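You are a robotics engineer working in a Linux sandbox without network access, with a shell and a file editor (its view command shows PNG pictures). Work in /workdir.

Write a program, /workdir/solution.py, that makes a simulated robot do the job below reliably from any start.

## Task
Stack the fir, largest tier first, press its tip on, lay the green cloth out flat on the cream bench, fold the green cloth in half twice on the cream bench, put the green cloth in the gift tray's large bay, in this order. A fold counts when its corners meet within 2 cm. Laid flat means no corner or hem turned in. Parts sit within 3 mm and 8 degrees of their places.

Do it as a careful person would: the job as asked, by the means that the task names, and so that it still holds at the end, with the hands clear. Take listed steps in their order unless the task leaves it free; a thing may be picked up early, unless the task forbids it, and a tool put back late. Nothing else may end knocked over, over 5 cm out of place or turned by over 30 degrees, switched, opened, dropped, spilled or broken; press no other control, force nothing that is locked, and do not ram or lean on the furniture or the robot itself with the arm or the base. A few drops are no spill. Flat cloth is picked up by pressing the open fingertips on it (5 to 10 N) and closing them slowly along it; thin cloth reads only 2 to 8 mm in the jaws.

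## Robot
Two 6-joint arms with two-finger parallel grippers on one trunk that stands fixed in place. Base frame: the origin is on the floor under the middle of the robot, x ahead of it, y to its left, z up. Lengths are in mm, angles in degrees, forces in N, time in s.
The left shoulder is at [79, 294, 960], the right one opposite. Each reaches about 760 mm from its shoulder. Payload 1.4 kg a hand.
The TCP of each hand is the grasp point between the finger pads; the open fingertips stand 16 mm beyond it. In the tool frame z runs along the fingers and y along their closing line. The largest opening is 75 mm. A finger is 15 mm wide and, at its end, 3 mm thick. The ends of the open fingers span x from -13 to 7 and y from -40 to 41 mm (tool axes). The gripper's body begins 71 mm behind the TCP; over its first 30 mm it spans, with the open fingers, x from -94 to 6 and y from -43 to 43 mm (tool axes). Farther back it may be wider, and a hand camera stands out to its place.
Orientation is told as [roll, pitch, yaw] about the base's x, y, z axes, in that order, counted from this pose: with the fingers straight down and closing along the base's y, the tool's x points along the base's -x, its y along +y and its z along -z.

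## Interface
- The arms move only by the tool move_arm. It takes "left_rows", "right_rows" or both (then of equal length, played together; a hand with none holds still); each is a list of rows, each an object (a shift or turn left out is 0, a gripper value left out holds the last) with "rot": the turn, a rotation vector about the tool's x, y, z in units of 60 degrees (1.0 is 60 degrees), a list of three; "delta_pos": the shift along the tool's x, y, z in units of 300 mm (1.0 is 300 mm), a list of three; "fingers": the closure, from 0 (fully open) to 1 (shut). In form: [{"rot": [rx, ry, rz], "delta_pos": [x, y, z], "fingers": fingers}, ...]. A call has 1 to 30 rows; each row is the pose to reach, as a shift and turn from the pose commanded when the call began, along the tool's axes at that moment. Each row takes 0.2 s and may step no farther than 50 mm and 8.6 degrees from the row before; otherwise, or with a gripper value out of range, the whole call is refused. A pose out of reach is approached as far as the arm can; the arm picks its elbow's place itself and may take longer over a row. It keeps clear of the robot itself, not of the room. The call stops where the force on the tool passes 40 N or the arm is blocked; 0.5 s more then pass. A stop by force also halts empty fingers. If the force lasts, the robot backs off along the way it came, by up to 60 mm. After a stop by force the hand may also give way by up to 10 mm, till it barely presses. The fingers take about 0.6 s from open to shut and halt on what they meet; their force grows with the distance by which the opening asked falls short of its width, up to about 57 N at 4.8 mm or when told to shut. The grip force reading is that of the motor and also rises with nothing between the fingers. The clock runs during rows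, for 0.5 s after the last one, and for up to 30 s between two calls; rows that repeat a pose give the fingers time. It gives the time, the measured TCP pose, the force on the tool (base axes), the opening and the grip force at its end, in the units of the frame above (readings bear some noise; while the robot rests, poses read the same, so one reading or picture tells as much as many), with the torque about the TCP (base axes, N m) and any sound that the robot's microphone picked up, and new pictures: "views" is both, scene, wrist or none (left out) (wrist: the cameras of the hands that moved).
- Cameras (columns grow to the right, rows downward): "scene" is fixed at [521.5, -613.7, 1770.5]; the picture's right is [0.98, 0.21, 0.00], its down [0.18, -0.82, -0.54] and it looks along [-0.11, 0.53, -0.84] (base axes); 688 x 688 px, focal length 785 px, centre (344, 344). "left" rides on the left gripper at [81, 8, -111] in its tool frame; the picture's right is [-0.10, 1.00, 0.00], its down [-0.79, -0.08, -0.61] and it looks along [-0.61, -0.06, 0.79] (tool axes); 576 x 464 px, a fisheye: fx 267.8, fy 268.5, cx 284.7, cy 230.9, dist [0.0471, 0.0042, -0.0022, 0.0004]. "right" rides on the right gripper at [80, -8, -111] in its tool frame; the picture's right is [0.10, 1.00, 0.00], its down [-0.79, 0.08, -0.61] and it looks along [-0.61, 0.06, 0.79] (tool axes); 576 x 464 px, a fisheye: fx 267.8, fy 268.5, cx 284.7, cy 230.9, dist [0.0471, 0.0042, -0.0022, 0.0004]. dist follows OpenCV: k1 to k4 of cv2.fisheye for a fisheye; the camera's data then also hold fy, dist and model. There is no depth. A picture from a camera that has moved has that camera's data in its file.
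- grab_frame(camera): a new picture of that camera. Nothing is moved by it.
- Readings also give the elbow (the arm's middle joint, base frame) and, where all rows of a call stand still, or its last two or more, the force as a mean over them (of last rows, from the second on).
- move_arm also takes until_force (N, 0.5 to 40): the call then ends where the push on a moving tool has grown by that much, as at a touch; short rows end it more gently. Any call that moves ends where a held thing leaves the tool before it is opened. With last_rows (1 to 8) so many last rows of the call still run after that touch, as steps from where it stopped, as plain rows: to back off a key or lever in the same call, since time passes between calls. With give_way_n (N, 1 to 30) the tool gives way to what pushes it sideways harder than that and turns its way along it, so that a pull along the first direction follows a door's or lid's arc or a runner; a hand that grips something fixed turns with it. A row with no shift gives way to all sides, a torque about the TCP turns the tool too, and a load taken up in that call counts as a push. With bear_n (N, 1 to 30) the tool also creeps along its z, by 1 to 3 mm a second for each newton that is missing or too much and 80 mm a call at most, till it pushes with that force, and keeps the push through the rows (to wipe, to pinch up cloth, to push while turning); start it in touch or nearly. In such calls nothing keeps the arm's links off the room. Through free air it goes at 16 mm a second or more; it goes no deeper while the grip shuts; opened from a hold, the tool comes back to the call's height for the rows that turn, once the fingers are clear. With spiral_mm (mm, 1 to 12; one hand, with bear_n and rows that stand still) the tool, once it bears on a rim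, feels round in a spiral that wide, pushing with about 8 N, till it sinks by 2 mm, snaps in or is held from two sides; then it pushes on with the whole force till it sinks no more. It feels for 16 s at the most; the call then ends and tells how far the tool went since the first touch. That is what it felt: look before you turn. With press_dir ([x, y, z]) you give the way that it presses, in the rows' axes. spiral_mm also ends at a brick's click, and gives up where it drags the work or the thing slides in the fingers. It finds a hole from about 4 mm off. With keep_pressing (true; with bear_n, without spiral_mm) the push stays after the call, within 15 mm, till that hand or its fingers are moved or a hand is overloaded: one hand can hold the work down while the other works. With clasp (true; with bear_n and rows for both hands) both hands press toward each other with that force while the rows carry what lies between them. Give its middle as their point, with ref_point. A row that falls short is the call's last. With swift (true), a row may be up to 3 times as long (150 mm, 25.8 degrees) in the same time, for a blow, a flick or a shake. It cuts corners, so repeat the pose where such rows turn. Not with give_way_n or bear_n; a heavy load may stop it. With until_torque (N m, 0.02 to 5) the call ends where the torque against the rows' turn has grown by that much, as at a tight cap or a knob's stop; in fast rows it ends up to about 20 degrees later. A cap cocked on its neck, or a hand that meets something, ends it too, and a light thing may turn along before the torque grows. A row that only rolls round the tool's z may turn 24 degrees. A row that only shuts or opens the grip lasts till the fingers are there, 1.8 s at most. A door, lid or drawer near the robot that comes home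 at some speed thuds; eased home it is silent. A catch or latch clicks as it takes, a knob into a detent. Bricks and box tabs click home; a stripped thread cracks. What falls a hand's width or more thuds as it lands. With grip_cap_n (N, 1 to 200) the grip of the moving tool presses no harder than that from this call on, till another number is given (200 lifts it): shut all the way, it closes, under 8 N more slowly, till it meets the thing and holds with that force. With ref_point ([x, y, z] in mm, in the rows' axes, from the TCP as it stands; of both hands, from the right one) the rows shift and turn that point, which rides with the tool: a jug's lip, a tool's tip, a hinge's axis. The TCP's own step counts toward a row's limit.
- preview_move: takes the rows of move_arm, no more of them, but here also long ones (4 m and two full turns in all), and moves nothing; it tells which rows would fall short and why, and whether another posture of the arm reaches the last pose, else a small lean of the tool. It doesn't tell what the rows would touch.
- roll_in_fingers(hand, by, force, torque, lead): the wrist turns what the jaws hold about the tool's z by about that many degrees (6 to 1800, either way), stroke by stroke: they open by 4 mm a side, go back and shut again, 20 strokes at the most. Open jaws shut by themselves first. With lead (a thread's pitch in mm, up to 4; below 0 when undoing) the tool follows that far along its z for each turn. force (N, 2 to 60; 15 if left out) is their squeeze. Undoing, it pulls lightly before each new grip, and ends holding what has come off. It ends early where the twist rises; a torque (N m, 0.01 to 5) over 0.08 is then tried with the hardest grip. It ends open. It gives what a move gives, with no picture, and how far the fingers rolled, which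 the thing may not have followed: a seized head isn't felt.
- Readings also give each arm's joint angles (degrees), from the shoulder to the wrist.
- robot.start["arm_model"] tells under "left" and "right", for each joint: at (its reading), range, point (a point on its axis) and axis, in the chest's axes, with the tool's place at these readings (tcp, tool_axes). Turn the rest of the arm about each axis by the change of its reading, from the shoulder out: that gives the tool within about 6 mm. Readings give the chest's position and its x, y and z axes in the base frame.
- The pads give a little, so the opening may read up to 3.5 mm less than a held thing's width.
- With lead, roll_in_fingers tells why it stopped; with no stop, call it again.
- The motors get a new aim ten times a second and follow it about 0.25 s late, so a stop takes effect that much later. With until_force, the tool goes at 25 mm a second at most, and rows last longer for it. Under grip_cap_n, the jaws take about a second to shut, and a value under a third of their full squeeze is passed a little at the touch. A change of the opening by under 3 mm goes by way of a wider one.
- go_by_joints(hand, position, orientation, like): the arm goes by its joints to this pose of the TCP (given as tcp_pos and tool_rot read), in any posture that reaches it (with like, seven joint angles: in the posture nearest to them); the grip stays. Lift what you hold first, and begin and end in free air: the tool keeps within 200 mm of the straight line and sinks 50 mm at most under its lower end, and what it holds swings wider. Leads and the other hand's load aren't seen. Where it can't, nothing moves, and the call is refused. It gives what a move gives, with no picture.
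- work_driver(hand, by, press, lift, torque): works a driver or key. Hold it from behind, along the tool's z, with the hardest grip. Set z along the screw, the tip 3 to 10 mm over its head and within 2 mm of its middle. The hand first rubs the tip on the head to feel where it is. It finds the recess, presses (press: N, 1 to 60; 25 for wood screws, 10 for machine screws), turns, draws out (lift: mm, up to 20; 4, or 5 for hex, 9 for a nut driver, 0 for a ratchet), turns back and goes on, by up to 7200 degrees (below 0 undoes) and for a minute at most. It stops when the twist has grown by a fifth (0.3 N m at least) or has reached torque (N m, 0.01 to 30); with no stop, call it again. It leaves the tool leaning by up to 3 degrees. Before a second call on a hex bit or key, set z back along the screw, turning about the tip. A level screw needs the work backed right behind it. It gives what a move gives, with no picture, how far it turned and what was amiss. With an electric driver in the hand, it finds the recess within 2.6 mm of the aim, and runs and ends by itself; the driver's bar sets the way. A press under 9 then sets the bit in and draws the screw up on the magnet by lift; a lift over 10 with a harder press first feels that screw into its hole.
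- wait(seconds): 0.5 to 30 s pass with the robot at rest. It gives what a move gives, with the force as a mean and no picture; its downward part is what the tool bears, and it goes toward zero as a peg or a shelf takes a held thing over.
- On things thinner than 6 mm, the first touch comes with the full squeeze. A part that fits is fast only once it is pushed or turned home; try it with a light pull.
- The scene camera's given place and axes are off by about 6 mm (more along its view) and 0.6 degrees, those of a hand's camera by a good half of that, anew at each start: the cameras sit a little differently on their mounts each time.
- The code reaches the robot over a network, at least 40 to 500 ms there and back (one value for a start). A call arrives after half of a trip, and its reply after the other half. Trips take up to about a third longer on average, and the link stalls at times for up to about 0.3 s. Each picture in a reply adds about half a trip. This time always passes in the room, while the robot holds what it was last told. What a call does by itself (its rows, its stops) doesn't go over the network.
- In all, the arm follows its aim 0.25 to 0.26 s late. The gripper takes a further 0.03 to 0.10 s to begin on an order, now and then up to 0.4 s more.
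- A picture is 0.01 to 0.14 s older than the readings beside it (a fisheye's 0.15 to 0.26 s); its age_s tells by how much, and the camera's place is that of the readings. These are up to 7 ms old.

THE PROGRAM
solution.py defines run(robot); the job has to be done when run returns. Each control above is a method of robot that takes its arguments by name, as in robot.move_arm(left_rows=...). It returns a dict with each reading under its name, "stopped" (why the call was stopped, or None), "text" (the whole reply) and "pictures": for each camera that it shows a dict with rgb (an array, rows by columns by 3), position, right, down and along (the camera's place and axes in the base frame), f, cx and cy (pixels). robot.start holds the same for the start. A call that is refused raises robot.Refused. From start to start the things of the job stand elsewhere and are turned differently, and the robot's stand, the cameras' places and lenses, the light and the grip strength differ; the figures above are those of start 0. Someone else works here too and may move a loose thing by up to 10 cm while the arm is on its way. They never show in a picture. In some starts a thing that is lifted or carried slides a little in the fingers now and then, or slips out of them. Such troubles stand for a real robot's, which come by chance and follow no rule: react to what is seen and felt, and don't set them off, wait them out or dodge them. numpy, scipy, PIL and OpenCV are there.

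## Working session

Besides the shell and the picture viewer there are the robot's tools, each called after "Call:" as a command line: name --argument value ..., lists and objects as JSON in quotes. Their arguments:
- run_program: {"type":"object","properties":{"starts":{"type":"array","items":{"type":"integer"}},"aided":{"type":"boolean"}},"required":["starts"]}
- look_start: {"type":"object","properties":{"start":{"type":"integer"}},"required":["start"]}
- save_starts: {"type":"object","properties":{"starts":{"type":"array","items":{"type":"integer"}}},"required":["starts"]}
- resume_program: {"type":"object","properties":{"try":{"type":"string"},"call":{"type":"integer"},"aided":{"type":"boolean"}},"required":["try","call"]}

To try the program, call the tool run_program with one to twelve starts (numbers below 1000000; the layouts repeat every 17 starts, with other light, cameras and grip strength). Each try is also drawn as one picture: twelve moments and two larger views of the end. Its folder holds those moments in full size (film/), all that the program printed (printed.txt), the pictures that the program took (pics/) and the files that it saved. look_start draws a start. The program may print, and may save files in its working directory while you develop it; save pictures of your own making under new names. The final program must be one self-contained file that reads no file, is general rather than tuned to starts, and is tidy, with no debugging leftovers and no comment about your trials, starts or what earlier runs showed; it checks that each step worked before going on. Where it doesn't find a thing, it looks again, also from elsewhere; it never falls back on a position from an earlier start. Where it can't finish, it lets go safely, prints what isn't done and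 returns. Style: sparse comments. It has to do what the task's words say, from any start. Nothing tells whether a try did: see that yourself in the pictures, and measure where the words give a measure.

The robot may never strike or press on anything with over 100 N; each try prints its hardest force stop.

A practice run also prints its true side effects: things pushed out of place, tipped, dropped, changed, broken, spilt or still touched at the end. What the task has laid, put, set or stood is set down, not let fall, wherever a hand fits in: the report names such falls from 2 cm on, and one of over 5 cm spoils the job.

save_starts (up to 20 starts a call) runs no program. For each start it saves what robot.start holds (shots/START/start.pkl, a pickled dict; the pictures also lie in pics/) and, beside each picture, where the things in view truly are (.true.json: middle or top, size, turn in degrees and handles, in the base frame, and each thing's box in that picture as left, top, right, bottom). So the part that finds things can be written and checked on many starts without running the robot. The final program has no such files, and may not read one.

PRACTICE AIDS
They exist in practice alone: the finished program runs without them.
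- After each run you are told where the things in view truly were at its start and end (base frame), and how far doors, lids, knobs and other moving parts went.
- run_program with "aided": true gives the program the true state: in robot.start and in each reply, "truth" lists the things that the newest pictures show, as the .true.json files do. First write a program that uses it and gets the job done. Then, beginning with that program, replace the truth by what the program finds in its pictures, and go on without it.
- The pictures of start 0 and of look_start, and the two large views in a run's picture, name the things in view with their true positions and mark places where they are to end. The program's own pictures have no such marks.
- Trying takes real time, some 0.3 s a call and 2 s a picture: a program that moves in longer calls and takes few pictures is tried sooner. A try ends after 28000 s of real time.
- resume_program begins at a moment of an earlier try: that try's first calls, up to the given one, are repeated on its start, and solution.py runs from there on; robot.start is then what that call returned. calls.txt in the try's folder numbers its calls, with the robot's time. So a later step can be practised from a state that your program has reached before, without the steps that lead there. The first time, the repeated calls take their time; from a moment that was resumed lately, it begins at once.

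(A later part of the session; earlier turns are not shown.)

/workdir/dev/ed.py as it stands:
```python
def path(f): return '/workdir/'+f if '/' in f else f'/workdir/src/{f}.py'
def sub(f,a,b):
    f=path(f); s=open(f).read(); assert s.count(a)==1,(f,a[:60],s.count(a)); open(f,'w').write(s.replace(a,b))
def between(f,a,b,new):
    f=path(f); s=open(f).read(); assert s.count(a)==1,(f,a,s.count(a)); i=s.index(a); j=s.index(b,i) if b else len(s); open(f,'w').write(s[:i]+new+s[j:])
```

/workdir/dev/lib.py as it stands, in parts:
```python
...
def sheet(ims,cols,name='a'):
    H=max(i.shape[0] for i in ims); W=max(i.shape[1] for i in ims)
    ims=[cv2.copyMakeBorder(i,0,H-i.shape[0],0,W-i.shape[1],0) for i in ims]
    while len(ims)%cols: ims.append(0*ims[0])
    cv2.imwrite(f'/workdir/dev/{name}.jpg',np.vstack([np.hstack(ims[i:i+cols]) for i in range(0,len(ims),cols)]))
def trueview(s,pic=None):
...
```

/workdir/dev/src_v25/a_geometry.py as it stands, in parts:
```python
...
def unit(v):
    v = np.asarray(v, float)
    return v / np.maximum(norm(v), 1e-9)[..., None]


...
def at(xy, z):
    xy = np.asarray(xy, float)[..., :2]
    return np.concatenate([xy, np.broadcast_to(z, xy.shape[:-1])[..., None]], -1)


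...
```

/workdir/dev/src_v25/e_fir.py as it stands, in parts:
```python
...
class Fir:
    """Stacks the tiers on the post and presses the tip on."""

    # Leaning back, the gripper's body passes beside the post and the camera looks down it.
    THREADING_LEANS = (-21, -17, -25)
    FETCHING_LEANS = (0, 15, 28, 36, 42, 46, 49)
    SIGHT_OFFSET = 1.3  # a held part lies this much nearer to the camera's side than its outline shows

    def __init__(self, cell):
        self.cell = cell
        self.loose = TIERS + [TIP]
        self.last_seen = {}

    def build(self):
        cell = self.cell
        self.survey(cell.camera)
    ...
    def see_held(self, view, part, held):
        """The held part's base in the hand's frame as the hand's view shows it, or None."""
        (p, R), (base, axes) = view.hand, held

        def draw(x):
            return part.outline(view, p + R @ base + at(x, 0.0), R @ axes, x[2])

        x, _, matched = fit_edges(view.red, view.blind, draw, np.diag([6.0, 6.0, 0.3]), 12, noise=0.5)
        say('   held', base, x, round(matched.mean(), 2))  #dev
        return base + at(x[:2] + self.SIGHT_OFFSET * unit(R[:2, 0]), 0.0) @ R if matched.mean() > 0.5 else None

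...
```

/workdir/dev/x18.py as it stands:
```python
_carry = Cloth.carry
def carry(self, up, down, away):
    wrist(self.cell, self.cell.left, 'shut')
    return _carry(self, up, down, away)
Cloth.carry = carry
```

```bash
cd /workdir; cat > /tmp/e.py <<'EOF'
import sys; sys.path.insert(0,'/workdir/dev')
from ed import *
sub('e_fir',"    SIGHT_OFFSET = 1.3  # a held part lies this much nearer to the camera's side than its outline shows\n","")
sub('e_fir',"        return base + at(x[:2] + self.SIGHT_OFFSET * unit(R[:2, 0]), 0.0) @ R if matched.mean() > 0.5 else None",
"        # It lies nearer to the camera's side than its outline shows, the more so the larger it looks.\n        aside = 1.9 + 1.3 * x[2] - part.radius / 18\n        return base + at(x[:2] + aside * unit(R[:2, 0]), 0.0) @ R if matched.mean() > 0.5 else None")
EOF
python /tmp/e.py; python dev/an37.py 59 60 62 63 64 65 66 67 68 | cut -c1-150 | head -70
```

```text
199 x y yaw dx dy dyaw sx sy cost F miss shear
1 -1 -1 1 [416.  97. -93. -30. -79.  92. -49. -47.   8.   6.  -3.   1.] sd [0. 0. 0. 0. 0. 0. 0. 0. 0. 0. 0. 0.]
1 1 -1 74 [419. 170. -92.  77. -62.  91.  65. -37.  -3.   5.  -3.   2.] sd [ 4. 46.  1. 18. 15.  0.  3. 10.  6.  1.  3.  1.]
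1 1 1 17 [419. 168. -92. 149.  -0.  91.  59.  29.  -9.   5.  -3.   2.] sd [ 4. 66.  2.  9. 15.  1.  3. 13.  1.  1.  3.  1.]
0 -1 -1 1 [512. 108.  -5.  59. -41.  95. -50. -38.  25.   5. -26.   1.] sd [0. 0. 0. 0. 0. 0. 0. 0. 0. 0. 0. 0.]
0 -1 1 29 [549. 158.  -4. -55. -66.  94. -46.  42.  10.   6.  -6.   2.] sd [25. 62.  3. 12. 17.  3.  3.  4. 11.  1.  5.  3.]
0 1 -1 12 [496. 136.  -4.  43.  47.  94.  65. -43.  19.   6. -22.   2.] sd [35. 46.  2.  9. 12.  2.  3.  1.  9.  1.  6.  1.]
0 1 1 50 [488.  93.  -4. -75.  53.  94.  51.  42.   4.   7.  -6.   1.] sd [13. 47.  3.  9.  9.  3.  6.  3.  6.  1.  3.  2.]
068:241 L3 l   [574. 108.  -4. -56. -76.  94. -49.  45.  -1.   7. -26.  20.]
066:220 L16 l  [482.  80.  -7. -75.  53.  97.  58.  38.   5.   3. -12.  12.]
066:211 L7 l   [542. 197.  -4.  40.  24.  94.  69. -45.  34.   5. -32.   1.]
067:232 L11 l  [499. 131.  -5.  42.  38.  95.  61. -42.  27.   7. -31.   1.]
059:96 L11 l   [420. 189. -93.  92. -33.  91.  65. -24.  -6.   5.  -3.  10.]
064:196 L9 l   [499. 124.  -5.  39.  44.  95.  67. -43.  22.   6. -27.   1.]
065:201 L14 l  [501. 137.  -3.  41.  39.  92.  68. -41.  25.   5. -26.   1.]
065:206 L2 r   [512. 108.  -5.  59. -41.  95. -50. -38.  25.   5. -26.   1.]
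064:195 L8 l   [420. 198. -92.  70. -74.  91.  59. -41.  -2.   5.  -6.   7.]
068:235 L14 l  [497. 124.  -0.  37.  40.  91.  64. -45.  23.   6. -23.   2.]
067:221 L0 l   [500. 192.  -4.  39.  45.  94.  63. -42.  23.   5. -23.   1.]
060:151 L15 l  [536. 167.  -3.  41.  62.  94.  68. -41.   9.   6. -18.   2.]
064:187 L0 l   [505. 181.  -5.  37.  47.  94.  61. -42.  22.   5. -21.   1.]
063:181 L11 l  [507. 122.  -4. -60.  47.  94.  56.  46.  10.   9. -19.   2.]
067:227 L6 l   [392.  18.  -4.  73.  61.  95.  62. -45.   2.   7. -14.   3.]
066:215 L11 l  [493. 134.  -6.  45.  41.  96.  62. -42.  24.   6. -18.   1.]

059:134 L15 l  [558. 248.  -3. -40. -99.  93. -48.  32.  -1.   5.  -1.   1.]
059:136 L0 l   [507. 194.  -3. -60. -64.  92. -47.  42.   7.   6.  -3.   1.]
059:138 L2 l   [538. 112.  -6. -42. -83.  96. -43.  42.   6.   5.  -3.   1.]
059:139 L3 l   [577. 104.  -2. -77. -78.  92. -45.  41.  -4.   6.  -7.   1.]
059:143 L7 l   [552. 206.  -2. -63. -77.  91. -46.  43.   0.   5.  -4.   0.]
059:145 L9 l   [504. 132.  -5. -43. -54.  95. -41.  44.  23.   5.  -4.   1.]
059:96 L11 l   [511. 156.  -4. -59. -81.  94. -50.  40.   0.   5.  -3.   1.]
060:147 L11 l  [512. 161.  -4. -59. -40.  94. -40.  40.  24.   4.  -7.   1.]
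060:150 L14 l  [508. 155.  -4. -44. -42.  94. -49.  39.  28.   6.  -5.   2.]
060:155 L2 l   [533. 126.  -6. -46. -63.  96. -42.  42.  16.   5.  -3.   2.]
060:156 L3 l   [545.  58.  -2. -43. -45.  92. -44.  43.  22.   6. -15.   1.]
063:172 L2 l   [586. 122.  -4. -76. -58.  94. -40.  45.   5.   5.  -6.   1.]
063:177 L7 l   [577. 238.  -1. -79. -78.  91. -46.  41.  -3.   6.  -4.   2.]
063:181 L11 l  [432. 160.  71.  36. -31.  19. -46. -47.  -9.   5.  -3.   1.]
063:185 L15 l  [553. 242.  -8. -52. -84.  98. -42.  48.   2.   6.  -6.   1.]
064:173 L3 l   [564.  77.  -9. -57. -78.  98. -49.  44.   5.   6.  -4.   2.]
064:185 L15 l  [578. 238.  -3. -57. -81.  93. -46.  45.  -3.   7.  -2.   1.]
064:187 L0 l   [524. 245.  68. -42. -38.  21. -44.  48.  -9.   3.  -2.   1.]
064:189 L2 l   [563. 119.  -4. -59. -56.  95. -45.  45.  13.   5.  -5.   1.]
064:190 L3 l   [568.  88.  -2. -77. -83.  93. -43.  42.  -2.   6.  -4.   1.]
064:194 L7 l   [ 562.  264.    0.  -39. -101.   90.  -46.   27.   -2.    5.   -3.    1.]
064:196 L9 l   [516. 191.  63. -38. -42.  27. -42.  43.  -9.   5.  -1.   2.]
065:201 L14 l  [519. 197.  64. -38. -41.  26. -39.  44.  -7.   5.  -2.   2.]
065:202 L15 l  [566. 232.  -2. -60. -61.  92. -47.  43.   7.   5.  -2.   1.]
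065:206 L2 r   [512. 108.  -5.  59. -41.  95. -50. -38.  25.   5. -26.   1.]
065:207 L3 l   [560.  74. -10. -55. -63. 100. -45.  43.  14.   7. -17.   2.]
066:211 L7 l   [553. 253.  58. -12. -72.  32. -44.  17.  -7.   6.  -1.   1.]
066:218 L14 l  [499. 161.  -4. -40. -42.  94. -48.  39.  29.   6.  -9.   1.]
066:219 L15 l  [556. 242.  -4. -56. -81.  94. -48.  45.  -2.   4.  -2.   1.]
067:221 L0 l   [519. 257.  66. -39. -40.  23. -43.  41.  -8.   4.  -2.   1.]
067:223 L2 l   [557. 117.  -7. -55. -56.  97. -50.  47.  14.   4.  -3.   1.]
067:224 L3 l   [541.  68.  -9. -46. -51.  99. -48.  44.  22.   8. -11.   1.]
067:227 L6 l   [416.  97. -93. -30. -79.  92. -49. -47.   8.   6.  -3.   1.]
067:232 L11 l  [516. 189.  59. -14. -41.  31. -45.  44.  -6.   5.  -1.   1.]
068:228 L7 l   [568. 208.  -0. -63. -42.  90. -47.  42.  19.   4.  -3.   1.]
068:235 L14 l  [516. 184.  67. -42. -40.  23. -45.  48. -10.   6.  -1.   1.]
068:236 L15 l  [537. 195.  -1. -40. -39.  92. -48.  40.  29.   5.  -5.   1.]
068:240 L2 l   [554. 130.  -6. -59. -59.  95. -44.  43.  12.   5.  -6.   1.]
068:241 L3 l   [574. 108.  -4. -56. -76.  94. -49.  45.  -1.   7. -26.  20.]
```

```bash
cd /workdir; cp -r src dev/src_v26; dev/build.sh dev/xlib.py dev/x18.py
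```

```text
2431 solution.py
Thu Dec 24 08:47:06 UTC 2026
```

Call:
run_program --starts '[244,245,246,247,248,249,250,251,252,253,254,255]' --aided true

```text
start 244: the program ran to its end; ended at 576 s after 259 calls; force stops 0; side effects: none; picture: runs/069_start244/film.png
truly, at the start (base frame, mm): largest fir tier middle [322.0, -98.0, 748.0], turned 154.0 degrees; large fir tier middle [421.0, -122.0, 748.0], turned -50.0 degrees; middle fir tier middle [262.0, -177.0, 748.0], turned -172.0 degrees; small fir tier middle [394.0, -227.0, 748.0], turned 60.0 degrees; smallest fir tier middle [479.0, -220.0, 748.0], turned 55.0 degrees; fir tip middle [537.0, -111.0, 755.0], turned -38.0 degrees; green cloth middle [386.0, 126.0, 742.0], its own corners [[197.0, 222.0, 741.0], [466.0, 116.0, 742.0], [591.0, 53.0, 741.0], [427.0, 164.0, 741.0]], 65% lying open; cream bench top [457.0, -95.0, 740.0], turned -90.0 degrees; gift tray's large bay top [432.0, -390.0, 745.0], turned -90.0 degrees; fir tree foot middle [267.0, -340.0, 809.0], turned -90.0 degrees; gift tray middle [382.0, -390.0, 755.0], turned -90.0 degrees
truly, at the end (base frame, mm): largest fir tier middle [266.0, -343.0, 787.0], turned 110.0 degrees; large fir tier middle [266.0, -342.0, 804.0], turned -109.0 degrees; middle fir tier middle [266.0, -342.0, 821.0], turned 145.0 degrees; small fir tier middle [265.0, -342.0, 838.0], turned 36.0 degrees; smallest fir tier middle [265.0, -342.0, 855.0], turned -9.0 degrees; fir tip middle [266.0, -342.0, 880.0], turned -132.0 degrees; green cloth middle [439.0, -382.0, 748.0], its own corners [[373.0, -289.0, 746.0], [374.0, -291.0, 747.0], [365.0, -296.0, 748.0], [361.0, -302.0, 750.0]], 27% lying open; cream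 bench top [457.0, -95.0, 740.0], turned -90.0 degrees; gift tray's large bay top [432.0, -390.0, 745.0], turned -90.0 degrees; fir tree foot middle [266.0, -342.0, 809.0], turned -89.0 degrees; gift tray middle [382.0, -390.0, 755.0], turned -90.0 degrees

start 245: the program ran to its end; ended at 735 s after 352 calls; force stops 0; side effects: none; picture: runs/069_start245/film.png
truly, at the start (base frame, mm): largest fir tier middle [641.0, -30.0, 748.0], turned -56.0 degrees; large fir tier middle [544.0, 17.0, 748.0], turned 99.0 degrees; middle fir tier middle [354.0, -75.0, 748.0], turned 154.0 degrees; small fir tier middle [446.0, 55.0, 748.0], turned 50.0 degrees; smallest fir tier middle [513.0, -57.0, 748.0], turned 66.0 degrees; fir tip middle [325.0, 54.0, 755.0], turned -18.0 degrees; green cloth middle [519.0, 316.0, 742.0], its own corners [[353.0, 448.0, 741.0], [595.0, 290.0, 742.0], [705.0, 203.0, 741.0], [567.0, 345.0, 741.0]], 65% lying open; cream bench top [557.0, 55.0, 740.0], turned -90.0 degrees; gift tray's large bay top [532.0, -240.0, 745.0], turned -90.0 degrees; fir tree foot middle [367.0, -190.0, 809.0], turned -90.0 degrees; gift tray middle [482.0, -240.0, 755.0], turned -90.0 degrees
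truly, at the end (base frame, mm): largest fir tier middle [369.0, -190.0, 787.0], turned -88.0 degrees; large fir tier middle [369.0, -190.0, 804.0], turned 44.0 degrees; middle fir tier middle [369.0, -190.0, 821.0], turned 146.0 degrees; small fir tier middle [369.0, -190.0, 838.0], turned -5.0 degrees; smallest fir tier middle [369.0, -190.0, 855.0], turned 9.0 degrees; fir tip middle [369.0, -190.0, 879.0], turned -69.0 degrees; green cloth middle [536.0, -240.0, 748.0], its own corners [[471.0, -137.0, 746.0], [468.0, -150.0, 749.0], [469.0, -153.0, 746.0], [466.0, -154.0, 746.0]], 27% lying open; cream bench top [557.0, 55.0, 740.0], turned -90.0 degrees; gift tray's large bay top [532.0, -240.0, 745.0], turned -90.0 degrees; fir tree foot middle [369.0, -190.0, 809.0], turned -90.0 degrees; gift tray middle [482.0, -240.0, 755.0], turned -90.0 degrees

start 246: the program ran to its end; ended at 657 s after 264 calls; force stops 0; side effects: none; picture: runs/069_start246/film.png
truly, at the start (base frame, mm): largest fir tier middle [301.0, -116.0, 748.0], turned -109.0 degrees; large fir tier middle [508.0, -49.0, 748.0], turned 95.0 degrees; middle fir tier middle [414.0, -72.0, 748.0], turned 128.0 degrees; small fir tier middle [339.0, 7.0, 748.0], turned 163.0 degrees; smallest fir tier middle [234.0, -13.0, 748.0], turned -100.0 degrees; fir tip middle [421.0, -3.0, 755.0], turned -134.0 degrees; green cloth middle [438.0, 216.0, 742.0], its own corners [[271.0, 347.0, 741.0], [514.0, 191.0, 742.0], [626.0, 105.0, 741.0], [486.0, 245.0, 741.0]], 65% lying open; cream bench top [457.0, 5.0, 740.0], turned -90.0 degrees; gift tray's large bay top [432.0, -290.0, 745.0], turned -90.0 degrees; fir tree foot middle [267.0, -240.0, 809.0], turned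 -90.0 degrees; gift tray middle [382.0, -290.0, 755.0], turned -90.0 degrees
truly, at the end (base frame, mm): largest fir tier middle [268.0, -244.0, 787.0], turned -130.0 degrees; large fir tier middle [268.0, -244.0, 804.0], turned -117.0 degrees; middle fir tier middle [268.0, -244.0, 821.0], turned 112.0 degrees; small fir tier middle [268.0, -243.0, 838.0], turned 113.0 degrees; smallest fir tier middle [268.0, -244.0, 855.0], turned -53.0 degrees; fir tip middle [267.0, -243.0, 880.0], turned 163.0 degrees; green cloth middle [440.0, -286.0, 748.0], its own corners [[369.0, -195.0, 746.0], [368.0, -197.0, 746.0], [370.0, -197.0, 748.0], [365.0, -203.0, 749.0]], 27% lying open; cream bench top [457.0, 5.0, 740.0], turned -90.0 degrees; gift tray's large bay top [432.0, -290.0, 745.0], turned -90.0 degrees; fir tree foot middle [267.0, -243.0, 809.0], turned -90.0 degrees; gift tray middle [382.0, -290.0, 755.0], turned -90.0 degrees

start 247: the program ran to its end; ended at 604 s after 268 calls; force stops 0; side effects: none; picture: runs/069_start247/film.png
truly, at the start (base frame, mm): largest fir tier middle [274.0, -114.0, 748.0], turned -19.0 degrees; large fir tier middle [567.0, -85.0, 748.0], turned 95.0 degrees; middle fir tier middle [229.0, 69.0, 748.0], turned -93.0 degrees; small fir tier middle [452.0, -54.0, 748.0], turned 97.0 degrees; smallest fir tier middle [372.0, -100.0, 748.0], turned 77.0 degrees; fir tip middle [452.0, 3.0, 755.0], turned 105.0 degrees; green cloth middle [462.0, 218.0, 742.0], its own corners [[297.0, 351.0, 741.0], [538.0, 192.0, 742.0], [648.0, 104.0, 741.0], [511.0, 246.0, 741.0]], 65% lying open; cream bench top [507.0, 5.0, 740.0], turned -90.0 degrees; gift tray's large bay top [482.0, -290.0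, 745.0], turned -90.0 degrees; fir tree foot middle [317.0, -240.0, 809.0], turned -90.0 degrees; gift tray middle [432.0, -290.0, 755.0], turned -90.0 degrees
truly, at the end (base frame, mm): largest fir tier middle [316.0, -242.0, 787.0], turned -48.0 degrees; large fir tier middle [316.0, -242.0, 804.0], turned 35.0 degrees; middle fir tier middle [316.0, -242.0, 821.0], turned -25.0 degrees; small fir tier middle [316.0, -242.0, 838.0], turned -152.0 degrees; smallest fir tier middle [317.0, -242.0, 855.0], turned 25.0 degrees; fir tip middle [316.0, -241.0, 880.0], turned 44.0 degrees; green cloth middle [492.0, -293.0, 748.0], its own corners [[430.0, -195.0, 746.0], [426.0, -199.0, 746.0], [430.0, -199.0, 748.0], [424.0, -208.0, 749.0]], 26% lying open; cream bench top [507.0, 5.0, 740.0], turned -90.0 degrees; gift tray's large bay top [482.0, -290.0, 745.0], turned -90.0 degrees; fir tree foot middle [316.0, -241.0, 809.0], turned -90.0 degrees; gift tray middle [432.0, -290.0, 755.0], turned -90.0 degrees

start 248: the program ran to its end; ended at 769 s after 331 calls; force stops 0; side effects: none; picture: runs/069_start248/film.png
truly, at the start (base frame, mm): largest fir tier middle [305.0, -36.0, 748.0], turned -11.0 degrees; large fir tier middle [604.0, 63.0, 748.0], turned 107.0 degrees; middle fir tier middle [206.0, 28.0, 748.0], turned -92.0 degrees; small fir tier middle [394.0, 55.0, 748.0], turned -117.0 degrees; smallest fir tier middle [381.0, -61.0, 748.0], turned 118.0 degrees; fir tip middle [279.0, 42.0, 755.0], turned 130.0 degrees; green cloth middle [427.0, 270.0, 742.0], its own corners [[229.0, 348.0, 741.0], [507.0, 268.0, 742.0], [638.0, 217.0, 741.0], [465.0, 310.0, 741.0]], 65% lying open; cream bench top [457.0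, 55.0, 740.0], turned -90.0 degrees; gift tray's large bay top [432.0, -240.0, 745.0], turned -90.0 degrees; fir tree foot middle [267.0, -190.0, 809.0], turned -90.0 degrees; gift tray middle [382.0, -240.0, 755.0], turned -90.0 degrees
truly, at the end (base frame, mm): largest fir tier middle [267.0, -192.0, 787.0], turned -51.0 degrees; large fir tier middle [267.0, -192.0, 804.0], turned 9.0 degrees; middle fir tier middle [267.0, -192.0, 821.0], turned -81.0 degrees; small fir tier middle [267.0, -192.0, 838.0], turned -178.0 degrees; smallest fir tier middle [267.0, -192.0, 855.0], turned 95.0 degrees; fir tip middle [268.0, -192.0, 880.0], turned 112.0 degrees; green cloth middle [440.0, -239.0, 748.0], its own corners [[374.0, -143.0, 746.0], [372.0, -146.0, 746.0], [374.0, -148.0, 748.0], [370.0, -154.0, 749.0]], 27% lying open; cream bench top [457.0, 55.0, 740.0], turned -90.0 degrees; gift tray's large bay top [432.0, -240.0, 745.0], turned -90.0 degrees; fir tree foot middle [267.0, -191.0, 809.0], turned -90.0 degrees; gift tray middle [382.0, -240.0, 755.0], turned -90.0 degrees

start 249: the program ran to its end; ended at 593 s after 289 calls; force stops 0; side effects: none; picture: runs/069_start249/film.png
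truly, at the start (base frame, mm): largest fir tier middle [266.0, -36.0, 748.0], turned 132.0 degrees; large fir tier middle [360.0, -103.0, 748.0], turned -87.0 degrees; middle fir tier middle [615.0, -72.0, 748.0], turned 130.0 degrees; small fir tier middle [507.0, -109.0, 748.0], turned -55.0 degrees; smallest fir tier middle [513.0, -31.0, 748.0], turned 56.0 degrees; fir tip middle [370.0, -17.0, 755.0], turned 168.0 degrees; green cloth middle [514.0, 241.0, 742.0], its own corners [[328.0, 344.0, 741.0], [593.0, 229.0, 742.0], [717.0, 161.0, 741.0], [556.0, 278.0, 741.0]], 65% lying open; cream bench top [507.0, 5.0, 740.0], turned -90.0 degrees; gift tray's large bay top [482.0, -290.0, 745.0], turned -90.0 degrees; fir tree foot middle [317.0, -240.0, 809.0], turned -90.0 degrees; gift tray middle [432.0, -290.0, 755.0], turned -90.0 degrees
truly, at the end (base frame, mm): largest fir tier middle [319.0, -243.0, 787.0], turned 91.0 degrees; large fir tier middle [318.0, -243.0, 804.0], turned -105.0 degrees; middle fir tier middle [318.0, -243.0, 821.0], turned -177.0 degrees; small fir tier middle [318.0, -243.0, 838.0], turned -106.0 degrees; smallest fir tier middle [318.0, -243.0, 855.0], turned -24.0 degrees; fir tip middle [318.0, -242.0, 880.0], turned 117.0 degrees; green cloth middle [491.0, -290.0, 748.0], its own corners [[426.0, -195.0, 746.0], [426.0, -196.0, 747.0], [423.0, -202.0, 748.0], [418.0, -205.0, 749.0]], 27% lying open; cream bench top [507.0, 5.0, 740.0], turned -90.0 degrees; gift tray's large bay top [482.0, -290.0, 745.0], turned -90.0 degrees; fir tree foot middle [318.0, -242.0, 809.0], turned -90.0 degrees; gift tray middle [432.0, -290.0, 755.0], turned -90.0 degrees

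start 250: the program ran to its end; ended at 662 s after 297 calls; force stops 0; side effects: none; picture: runs/069_start250/film.png
truly, at the start (base frame, mm): largest fir tier middle [412.0, -43.0, 748.0], turned 80.0 degrees; large fir tier middle [508.0, -81.0, 748.0], turned 107.0 degrees; middle fir tier middle [310.0, -87.0, 748.0], turned -36.0 degrees; small fir tier middle [646.0, -115.0, 748.0], turned -69.0 degrees; smallest fir tier middle [495.0, 1.0, 748.0], turned 158.0 degrees; fir tip middle [341.0, -5.0, 755.0], turned 101.0 degrees; green cloth middle [459.0, 219.0, 742.0], its own corners [[281.0, 335.0, 741.0], [537.0, 201.0, 742.0], [656.0, 125.0, 741.0], [504.0, 253.0, 741.0]], 65% lying open; cream bench top [507.0, 5.0, 740.0], turned -90.0 degrees; gift tray's large bay top [482.0, -290.0, 745.0], turned -90.0 degrees; fir tree foot middle [317.0, -240.0, 809.0], turned -90.0 degrees; gift tray middle [432.0, -290.0, 755.0], turned -90.0 degrees
truly, at the end (base frame, mm): largest fir tier middle [316.0, -242.0, 787.0], turned -3.0 degrees; large fir tier middle [316.0, -242.0, 804.0], turned 36.0 degrees; middle fir tier middle [316.0, -242.0, 821.0], turned -82.0 degrees; small fir tier middle [316.0, -242.0, 838.0], turned 179.0 degrees; smallest fir tier middle [316.0, -242.0, 855.0], turned 89.0 degrees; fir tip middle [316.0, -241.0, 879.0], turned 55.0 degrees; green cloth middle [484.0, -285.0, 748.0], its own corners [[413.0, -194.0, 746.0], [413.0, -196.0, 747.0], [415.0, -195.0, 748.0], [410.0, -203.0, 749.0]], 27% lying open; cream bench top [507.0, 5.0, 740.0], turned -90.0 degrees; gift tray's large bay top [482.0, -290.0, 745.0], turned -90.0 degrees; fir tree foot middle [316.0, -241.0, 809.0], turned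 -90.0 degrees; gift tray middle [432.0, -290.0, 755.0], turned -90.0 degrees

start 251: the program ran to its end; ended at 633 s after 262 calls; force stops 0; side effects: none; picture: runs/069_start251/film.png
truly, at the start (base frame, mm): largest fir tier middle [333.0, -121.0, 748.0], turned -88.0 degrees; large fir tier middle [541.0, -78.0, 748.0], turned 85.0 degrees; middle fir tier middle [263.0, -8.0, 748.0], turned -1.0 degrees; small fir tier middle [352.0, -41.0, 748.0], turned 48.0 degrees; smallest fir tier middle [480.0, 8.0, 748.0], turned 116.0 degrees; fir tip middle [393.0, -120.0, 755.0], turned 9.0 degrees; green cloth middle [378.0, 235.0, 742.0], its own corners [[210.0, 365.0, 741.0], [454.0, 210.0, 742.0], [566.0, 125.0, 741.0], [426.0, 264.0, 741.0]], 65% lying open; cream bench top [457.0, 5.0, 740.0], turned -90.0 degrees; gift tray's large bay top [432.0, -290.0, 745.0], turned -90.0 degrees; fir tree foot middle [267.0, -240.0, 809.0], turned -90.0 degrees; gift tray middle [382.0, -290.0, 755.0], turned -90.0 degrees
truly, at the end (base frame, mm): largest fir tier middle [268.0, -242.0, 787.0], turned -166.0 degrees; large fir tier middle [268.0, -242.0, 804.0], turned 21.0 degrees; middle fir tier middle [268.0, -242.0, 821.0], turned -34.0 degrees; small fir tier middle [267.0, -242.0, 838.0], turned 11.0 degrees; smallest fir tier middle [267.0, -242.0, 855.0], turned 46.0 degrees; fir tip middle [267.0, -242.0, 880.0], turned -3.0 degrees; green cloth middle [435.0, -284.0, 748.0], its own corners [[362.0, -197.0, 746.0], [361.0, -199.0, 746.0], [363.0, -198.0, 748.0], [357.0, -205.0, 749.0]], 26% lying open; cream bench top [457.0, 5.0, 740.0], turned -90.0 degrees; gift tray's large bay top [432.0, -290.0, 745.0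], turned -90.0 degrees; fir tree foot middle [267.0, -242.0, 809.0], turned -90.0 degrees; gift tray middle [382.0, -290.0, 755.0], turned -90.0 degrees

start 252: the program ran to its end; ended at 715 s after 323 calls; force stops 0; side effects: none; picture: runs/069_start252/film.png
truly, at the start (base frame, mm): largest fir tier middle [437.0, -62.0, 748.0], turned 166.0 degrees; large fir tier middle [665.0, -67.0, 748.0], turned 126.0 degrees; middle fir tier middle [244.0, -120.0, 748.0], turned 87.0 degrees; small fir tier middle [312.0, -40.0, 748.0], turned 161.0 degrees; smallest fir tier middle [513.0, -63.0, 748.0], turned 153.0 degrees; fir tip middle [573.0, -62.0, 755.0], turned -71.0 degrees; green cloth middle [457.0, 208.0, 742.0], its own corners [[320.0, 371.0, 741.0], [526.0, 168.0, 742.0], [617.0, 61.0, 741.0], [509.0, 228.0, 741.0]], 64% lying open; cream bench top [507.0, 5.0, 740.0], turned -90.0 degrees; gift tray's large bay top [482.0, -290.0, 745.0], turned -90.0 degrees; fir tree foot middle [317.0, -240.0, 809.0], turned -90.0 degrees; gift tray middle [432.0, -290.0, 755.0], turned -90.0 degrees
truly, at the end (base frame, mm): largest fir tier middle [317.0, -241.0, 787.0], turned 117.0 degrees; large fir tier middle [317.0, -241.0, 804.0], turned 78.0 degrees; middle fir tier middle [317.0, -241.0, 821.0], turned 76.0 degrees; small fir tier middle [317.0, -241.0, 838.0], turned 128.0 degrees; smallest fir tier middle [317.0, -241.0, 855.0], turned 79.0 degrees; fir tip middle [316.0, -241.0, 880.0], turned -164.0 degrees; green cloth middle [488.0, -281.0, 748.0], its own corners [[421.0, -187.0, 746.0], [421.0, -189.0, 747.0], [421.0, -190.0, 748.0], [418.0, -196.0, 749.0]], 26% lying open; cream bench top [507.0,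 5.0, 740.0], turned -90.0 degrees; gift tray's large bay top [482.0, -290.0, 745.0], turned -90.0 degrees; fir tree foot middle [316.0, -241.0, 809.0], turned -90.0 degrees; gift tray middle [432.0, -290.0, 755.0], turned -90.0 degrees

start 253: the program ran to its end; ended at 809 s after 387 calls; force stops 0; side effects: none; picture: runs/069_start253/film.png
truly, at the start (base frame, mm): largest fir tier middle [401.0, -59.0, 748.0], turned -110.0 degrees; large fir tier middle [649.0, 43.0, 748.0], turned -144.0 degrees; middle fir tier middle [311.0, -34.0, 748.0], turned 90.0 degrees; small fir tier middle [550.0, 18.0, 748.0], turned -8.0 degrees; smallest fir tier middle [448.0, 33.0, 748.0], turned 122.0 degrees; fir tip middle [616.0, -72.0, 755.0], turned -136.0 degrees; green cloth middle [543.0, 252.0, 742.0], its own corners [[352.0, 344.0, 741.0], [623.0, 245.0, 742.0], [750.0, 185.0, 741.0], [583.0, 292.0, 741.0]], 65% lying open; cream bench top [557.0, 55.0, 740.0], turned -90.0 degrees; gift tray's large bay top [532.0, -240.0, 745.0], turned -90.0 degrees; fir tree foot middle [367.0, -190.0, 809.0], turned -90.0 degrees; gift tray middle [482.0, -240.0, 755.0], turned -90.0 degrees
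truly, at the end (base frame, mm): largest fir tier middle [367.0, -190.0, 787.0], turned -97.0 degrees; large fir tier middle [367.0, -190.0, 804.0], turned 155.0 degrees; middle fir tier middle [367.0, -190.0, 821.0], turned 82.0 degrees; small fir tier middle [367.0, -190.0, 838.0], turned 17.0 degrees; smallest fir tier middle [367.0, -190.0, 855.0], turned 72.0 degrees; fir tip middle [367.0, -190.0, 880.0], turned -173.0 degrees; green cloth middle [539.0, -234.0, 748.0], its own corners [[470.0, -142.0, 746.0], [470.0, -142.0, 747.0], [473.0, -146.0, 748.0], [470.0, -146.0, 748.0]], 27% lying open; cream bench top [557.0, 55.0, 740.0], turned -90.0 degrees; gift tray's large bay top [532.0, -240.0, 745.0], turned -90.0 degrees; fir tree foot middle [367.0, -191.0, 809.0], turned -90.0 degrees; gift tray middle [482.0, -240.0, 755.0], turned -90.0 degrees

start 254: the program ran to its end; ended at 596 s after 271 calls; force stops 0; side effects: none; picture: runs/069_start254/film.png
truly, at the start (base frame, mm): largest fir tier middle [330.0, -145.0, 748.0], turned 59.0 degrees; large fir tier middle [505.0, -100.0, 748.0], turned -123.0 degrees; middle fir tier middle [244.0, -79.0, 748.0], turned -62.0 degrees; small fir tier middle [335.0, -59.0, 748.0], turned 7.0 degrees; smallest fir tier middle [427.0, -69.0, 748.0], turned -146.0 degrees; fir tip middle [202.0, -183.0, 755.0], turned -64.0 degrees; green cloth middle [446.0, 168.0, 742.0], its own corners [[269.0, 287.0, 741.0], [523.0, 149.0, 742.0], [640.0, 70.0, 741.0], [491.0, 201.0, 741.0]], 64% lying open; cream bench top [457.0, -45.0, 740.0], turned -90.0 degrees; gift tray's large bay top [432.0, -340.0, 745.0], turned -90.0 degrees; fir tree foot middle [267.0, -290.0, 809.0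], turned -90.0 degrees; gift tray middle [382.0, -340.0, 755.0], turned -90.0 degrees
truly, at the end (base frame, mm): largest fir tier middle [266.0, -292.0, 787.0], turned 19.0 degrees; large fir tier middle [266.0, -292.0, 804.0], turned 172.0 degrees; middle fir tier middle [266.0, -292.0, 821.0], turned -88.0 degrees; small fir tier middle [266.0, -292.0, 838.0], turned -33.0 degrees; smallest fir tier middle [266.0, -292.0, 855.0], turned 158.0 degrees; fir tip middle [266.0, -292.0, 879.0], turned -23.0 degrees; green cloth middle [437.0, -339.0, 748.0], its own corners [[364.0, -250.0, 746.0], [362.0, -252.0, 746.0], [364.0, -252.0, 749.0], [361.0, -257.0, 749.0]], 26% lying open; cream bench top [457.0, -45.0, 740.0], turned -90.0 degrees; gift tray's large bay top [432.0, -340.0, 745.0], turned -90.0 degrees; fir tree foot middle [266.0, -292.0, 809.0], turned -90.0 degrees; gift tray middle [382.0, -340.0, 755.0], turned -90.0 degrees

start 255: the program ran to its end; ended at 766 s after 327 calls; force stops 0; side effects: none; picture: runs/069_start255/film.png
truly, at the start (base frame, mm): largest fir tier middle [271.0, 13.0, 748.0], turned 148.0 degrees; large fir tier middle [526.0, -23.0, 748.0], turned -95.0 degrees; middle fir tier middle [359.0, 57.0, 748.0], turned -61.0 degrees; small fir tier middle [607.0, -57.0, 748.0], turned -74.0 degrees; smallest fir tier middle [395.0, -84.0, 748.0], turned -167.0 degrees; fir tip middle [454.0, -74.0, 755.0], turned 111.0 degrees; green cloth middle [484.0, 314.0, 742.0], its own corners [[339.0, 469.0, 741.0], [555.0, 278.0, 742.0], [652.0, 175.0, 741.0], [537.0, 334.0, 741.0]], 65% lying open; cream bench top [507.0, 55.0, 740.0], turned -90.0 degrees; gift tray's large bay top [482.0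, -240.0, 745.0], turned -90.0 degrees; fir tree foot middle [317.0, -190.0, 809.0], turned -90.0 degrees; gift tray middle [432.0, -240.0, 755.0], turned -90.0 degrees
truly, at the end (base frame, mm): largest fir tier middle [317.0, -190.0, 787.0], turned -106.0 degrees; large fir tier middle [317.0, -190.0, 804.0], turned -162.0 degrees; middle fir tier middle [317.0, -190.0, 821.0], turned -120.0 degrees; small fir tier middle [317.0, -190.0, 838.0], turned -125.0 degrees; smallest fir tier middle [317.0, -190.0, 855.0], turned 144.0 degrees; fir tip middle [317.0, -190.0, 879.0], turned 75.0 degrees; green cloth middle [490.0, -249.0, 749.0], its own corners [[427.0, -149.0, 746.0], [426.0, -153.0, 748.0], [427.0, -161.0, 746.0], [423.0, -161.0, 746.0]], 26% lying open; cream bench top [507.0, 55.0, 740.0], turned -90.0 degrees; gift tray's large bay top [482.0, -240.0, 745.0], turned -90.0 degrees; fir tree foot middle [317.0, -190.0, 809.0], turned -90.0 degrees; gift tray middle [432.0, -240.0, 755.0], turned -90.0 degrees
```

```bash
cd /workdir; python dev/rep.py 69 260; cat dev/rep.py
```

```text
244 |b [0.65] |d S [0.64] [0.94] |d S [0.86] [1.0 z9] |f w2.0/2.0 [2,3] chk-2+3,2 |g [1,4] w2.1 <10> chk-1+5,11 |p <12> <13> w2.0 <18> chk+6-2,7
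245 |b [0.65] |d S [0.65] [0.95] |d S [0.85] [0.94] |d S [0.88] [1.0 z5] |f S [0.96 z15] stretch29 True [1.0 z7] w1.9/1.9 [10,2] chk+4+0,2 |g [10,3] [9,3] w2.2 <18> chk+6-5,7 |p <18> w3.1 <18> chk+0+0,12
246 |b [0.65] |d S [0.65] [0.96 z18] |d S [0.9] [1.0 z5] |f w1.9/1.9 [3,5] chk-1+4,4 |g [3,4] [4,4] [4,2] w2.2 <8> chk+3+1,7 |p <9> <10> w2.7 <9> chk+0-1,5
247 |b [0.65] |d S [0.66] [0.95] |d S [0.89] [1.0 z4] |f w1.8/1.9 [4,7] chk+0+3,4 |g [4,7] [5,5] w2.0 <9> chk+1+0,13 |p <12> w2.2 <14> chk+0-1,7
248 |b SLIP RESCUE RAKE [0.65] |d S [0.65] [0.94] |d S [0.93] [1.0 z4] |f w1.9/1.9 [3,3] chk-1+2,3 |g [4,3] w2.3 <8> chk+2+2,6 |p <9> <10> w2.3 <12> chk+1-2,6
249 |b [0.65] |d S [0.66] [0.94] |d S [0.88] [1.0 z3] |f SLIP SLIP w1.9/1.9 [1,2] chk-2+2,2 |g [1,2] w2.1 <12> chk+2+4,8 |p <13> w2.1 <13> chk+2-2,7
250 |b [0.65] |d S [0.66] [0.96 z13] |d S [0.93] [1.0 z11] |f w1.8/2.0 [1,4] chk-2+1,4 |g [1,4] [2,2] w2.1 <8> chk+3+0,6 |p <9> <10> w2.0 <9> chk+3+0,7
251 |b [0.65] |d S [0.65] [0.96 z16] |d S [0.92] [1.0 z13] |f w2.0/1.6 [3,6] chk+0+4,3 |g [4,5] [4,7] w2.0 <10> chk+4+1,10 |p <10> w1.6 <9> chk+0-2,7
252 |b miss [0.64] |d S [0.65] [0.95] |d S [0.86] [1.0 z13] |f w1.8/1.8 [2,4] chk-2+2,3 |g [3,3] [3,2] w2.4 <7> chk+0+1,5 |p <8> <9> w2.1 <9> chk+5+0,6
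253 |b [0.65] |d S [0.62] S [0.65] [0.96 z12] |d S [0.75] [0.9] |d S [0.93] S [0.95] S [1.0 z7] [1.0 z6] |f S [0.98 z12] w1.8/1.8 [2,3] chk-1-1,3 |g [2,3] [1,1] w2.2 <4> chk+2+0,5 |p <5> w1.8 <5> chk+1+0,6
254 |b [0.64] |d S [0.65] [0.95] |d S [0.92] [1.0 z4] |f w1.8/1.8 [3,4] chk-1+3,4 |g [4,4] [4,2] w2.1 <7> chk+3+0,4 |p <7> w1.8 <8> chk+0+0,7
255 |b [0.65] |d S [0.65] [0.95] |d S [0.82] [0.92] |d S [0.81] [0.97 z21] |d S [0.87] [1.0 z4] |f w1.8/2.1 [3,3] chk+0+1,4 |g [4,3] w2.1 <15> chk+1-2,4 |p <13> w3.4 <13> chk+1+0,3
# per look: lies_open, skew, corner mismatches; pinch widths in between
from lib import *
import re
for d in sorted(glob.glob(f'/workdir/runs/{int(sys.argv[1]):03d}_*'),key=lambda d:int(d.split('start')[1].split('_')[0])):
    out=[]
    for l in open(d+'/say.txt'):
        if l.startswith('PINCH'): out.append('w'+l[7:-2].replace(', ','/'))
        if l.startswith('STEP') and l[5] not in 'rc': out.append('|'+l[5:-1])
        if l.startswith('NOTE') and l[5:8] not in ('pee','bay'): out.append(l[5:-1])
        if l.startswith(('rake','rescue')): out.append(l.split()[0].upper())
        if l.startswith('shift'): out.append('S')
        if 'left the tool' in l: out.append('SLIP')
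        elif 'stopped in row' in l: out.append('STOP'+l.split()[1])
        if l.startswith('   shows') and float(l.split()[-1])<.5: out.append('sh'+l.split()[-1])
        if l.startswith('TRUE'):
            P=np.array(eval(l[5:l.index(']]')+2]))[:,:2]; o=float(l.split()[-2])
            if o>.95: s=f'[{o} z{float(l.split()[-1])-740:.0f}]'
            elif .42<o<.58 and norm(P[0]-P[3])<70: s=f'[{norm(P[0]-P[3]):.0f},{norm(P[1]-P[2]):.0f}]'
            elif .42<o<.58 and norm(P[0]-P[1])<70: s=f'[{norm(P[0]-P[1]):.0f},{norm(P[3]-P[2]):.0f}]'
            elif o<=.42: s=f'<{cdist(P,P).max():.0f}>'
            else: s=f'[{o}]'
            if not out or out[-1]!=s: out.append(s)
    print(d.split('start')[1],' '.join(out)[:int((sys.argv[2:] or [330])[0])])
```

```bash
cd /workdir; grep -n -B8 -A8 "left the tool" runs/069_start249/say.txt | cut -c1-260 | head -50; echo; grep -n -v "^  \.\|glance\|lags\|shows" runs/069_start245/say.txt | sed -n '/STEP d/,$p' | cut -c1-220 | head -70
```

```text
398-  . 213 l t 398.1 n 3 [392.3 286. 739.7] e [3.3 -3.3 3.5] F [0.7 1. 8.4] w 49.6 
399-  . 213 r t 398.1 n 3 [398.2 -44.2 739.7] e [1.3 -2. 6. ] F [-2.4 -1.1 8.6] w 49.8 
400-   torques [-2.7 16.7]
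401-  . 214 l t 399.3 n 3 [392. 287. 739.4] e [3. -2.3 3.2] F [-0.1 0.8 10.6] w 49.6 
402-  . 214 r t 399.3 n 3 [398.2 -44.2 739.8] e [1.5 -1.9 6.2] F [1.1 2. 8.9] w 49.8 
403-   torques [0.2 -14.5]
404-  . 215 l t 400.5 n 3 [392. 287. 739.4] e [3. -2.3 3.2] F [0.2 0.6 10.4] w 49.6 
405-  . 215 r t 400.5 n 3 [398.3 -44.2 739.8] e [1.4 -2. 6.1] F [-2.4 -1. 8.3] w 49.8 
406:  . 216 l t 413.2 n 9 [393.1 285.6 740.6] e [0. 0. 0.] F [-1.5 -0.1 1.4] w 6.1 stopped in row 7 (left hand): the held thing left the tool; the commanded pose is now the measured one 
407:  . 216 r t 413.2 n 9 [401.3 -46.2 741.4] e [0. 0. 0.] F [0.2 -0.1 2.7] w 6.3 stopped in row 7 (left hand): the held thing left the tool; the commanded pose is now the measured one 
408-  . 217 l t 414.2 n 2 [392.7 287.7 739.3] e [3.7 -4.5 3.2] F [-0.3 -2. 8.4] w 1.9 
409-  . 217 r t 414.2 n 2 [401. -46. 739.7] e [4.1 -0.8 6.2] F [-1.8 -1.3 9.1] w 1.9 
410-PINCH [1.9, 1.9]
411-  . 219 l t 419.7 n 24 [567.9 285.9 908.8] e [-0.9 0.2 -1.2] F [-2.6 -0.1 -0.6] w 1.9 
412-  . 219 r t 419.7 n 24 [567.7 -45.3 905.9] e [-1.2 -1.6 -4.2] F [2.9 2.1 0.3] w 1.9 
413-SNAP top [[576, -49, 775], [587, -48, 781], [586, 329, 782], [571, 326, 774]]
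414-  . 221 l t 425.1 n 23 [359.5 286.4 749. ] e [-0.5 0.8 -0.1] F [0.3 -0.1 0.7] w 1.9 
415-  . 221 r t 425.1 n 23 [358.2 -43.2 748.3] e [-1.8 0.5 -0.6] F [0.5 0.9 0.5] w 1.9 

256:STEP d
257:drape [647. 285.5 17.4] 125 [1.9 -6. ] False
258:drape [647. 285.5 17.4] 150 [1.9 -6. ] False
259:drape [647. 285.5 17.4] 100 [1.9 -6. ] False
260:drape [647. 285.5 17.4] 175 [1.9 -6. ] False
261:drape [647. 285.5 17.4] 70 [1.9 -6. ] False
262:shift [542.4 300.5 17.4] [438.9 136.1 17.4] [array([-12.9, -73.4])] strain 65 65
281:SHEET [396.4 121.5 13.5] [164] [373. 298. 381. 293.] area 0.614
282:TRUE [[273, 282, 741], [499, 105, 742], [606, 19, 741], [474, 164, 741]] 0.65 758.0
283:hidden 0
284:drape [541.1 124.2 22.4] 125 [1.8 -4.4] True
322:SHEET [474.5 120.5 0.3] [72] [378. 282. 384. 296.] area 0.996
323:TRUE [[282, 266, 741], [282, -29, 741], [661, -21, 741], [564, 145, 741]] 0.95 753.0
324:hidden 0
325:STEP d
326:shift [460. 99.5 -89.1] [440.8 111.5 0. ] [array([-168.4, -126.2]), array([128.6, 64.3])] strain 70 66
352:SHEET [417.9 139.8 88.3] [64] [371. 280. 374. 289.] area 0.9
353:TRUE [[266, -40, 741], [554, -58, 741], [564, 270, 742], [362, 206, 762]] 0.85 762.0
354:hidden 0
355:drape [533.8 114.4 0. ] 125 [0. -6.] True
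390:SHEET [434.6 104.5 91.7] [32] [356. 300. 374. 300.] area 0.959
391:TRUE [[294, -97, 741], [587, -62, 741], [579, 261, 741], [280, 281, 741]] 0.94 764.0
392:hidden 0
393:STEP d
394:shift [425. 85.6 -82.9] [480.9 127.8 0. ] [array([-164.1, 122.2]), array([124.8, -118.5])] strain 67 58
420:SHEET [485.1 154.6 170.4] [51] [361. 293. 375. 291.] area 0.848
421:TRUE [[641, -20, 741], [643, 272, 741], [353, 313, 748], [267, 44, 741]] 0.88 766.0
422:hidden 0
423:drape [614.1 128.5 0. ] 125 [0. -8.2] True
464:SHEET [450.6 104. 6.9] [15] [377. 299. 376. 301.] area 1.042
465:TRUE [[661, -21, 741], [616, 273, 741], [244, 225, 729], [287, -68, 741]] 1.0 745.0
466:hidden 0
467:STEP f
468:shift [448.1 95. 6.9] [448.6 96.5 90. ] [array([-155.6, -124.8]), array([157. , 127.5])] strain 64 61
492:SHEET [432.3 104.7 92.5] [8] [377. 288. 343. 300.] area 0.99
493:TRUE [[566, 303, 741], [304, 288, 741], [292, -80, 741], [590, -75, 741]] 0.96 755.0
494:hidden 0
495:   tray fit 0.97 1.0
496:   tray [-0.2 0.3 -0. ]
497:SHEET [432.4 105.1 92.6] [9] [377. 288. 345. 301.] area 0.991
498:TRUE [[566, 303, 741], [304, 288, 741], [292, -80, 741], [590, -75, 741]] 0.96 755.0
499:hidden 0
500:NOTE stretch29 True
519:SHEET [430.4 105.1 92.5] [3] [375. 294. 367. 298.] area 1.011
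520:TRUE [[568, 299, 741], [272, 280, 741], [290, -88, 741], [587, -76, 741]] 1.0 747.0
521:hidden 0
522:plan [430.4 105.1 2.5] [360. 105.1 0. ] [array([0. , 0. , 96.5]), array([0. , 10. , 96.5])]
535:   torques [17.8 11.8]
538:   torques [19.6 7.1]
541:   torques [-22.1 3.2]
544:   torques [-24.8 -28. ]
547:   torques [21.3 -3.9]
552:PINCH [1.9, 1.9]
555:SNAP top [[581, 315, 785], [573, 303, 778], [564, -65, 783], [585, -63, 789]]
558:SNAP landed [[487, 313, 742], [488, 303, 741], [491, -67, 741], [492, -68, 742]]
564:SHEET [413.1 98.9 4.7] [3] [157. 381. 149. 367.] area 1.082
565:TRUE [[488, 295, 742], [488, 285, 741], [489, -85, 741], [491, -86, 742]] 0.53 754.0
566:hidden 0
567:NOTE chk+4+0,2
568:STEP g
569:edge [438.8 291.5] [413.1 98.9 -85.3] 380.8263769012067 225 (array([422. , 494.3, 741. ]), 26, 45)
570:push [401.5 237.8 -85.3] [401.5 419.4 -85.3] True
585:SHEET [411.5 272.8 3.7] [9] [149. 381. 149. 374.] area 0.951
586:TRUE [[489, 468, 742], [489, 458, 741], [479, 88, 741], [482, 87, 742]] 0.51 754.0
587:hidden 0
588:edge [440. 465.] [411.5 272.8 -86.3] 381.418743173566 51 (array([438.1, 495. , 741. ]), 26, 45)
589:push [402.6 412.2 -86.3] [402.6 464.2 -86.3] True
599:SHEET [409.3 322.1 -179.2] [23] [147. 378. 150. 374.] area 0.904
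600:TRUE [[490, 512, 726], [490, 503, 730], [476, 137, 741], [479, 136, 742]] 0.51 754.0
601:hidden 0
```

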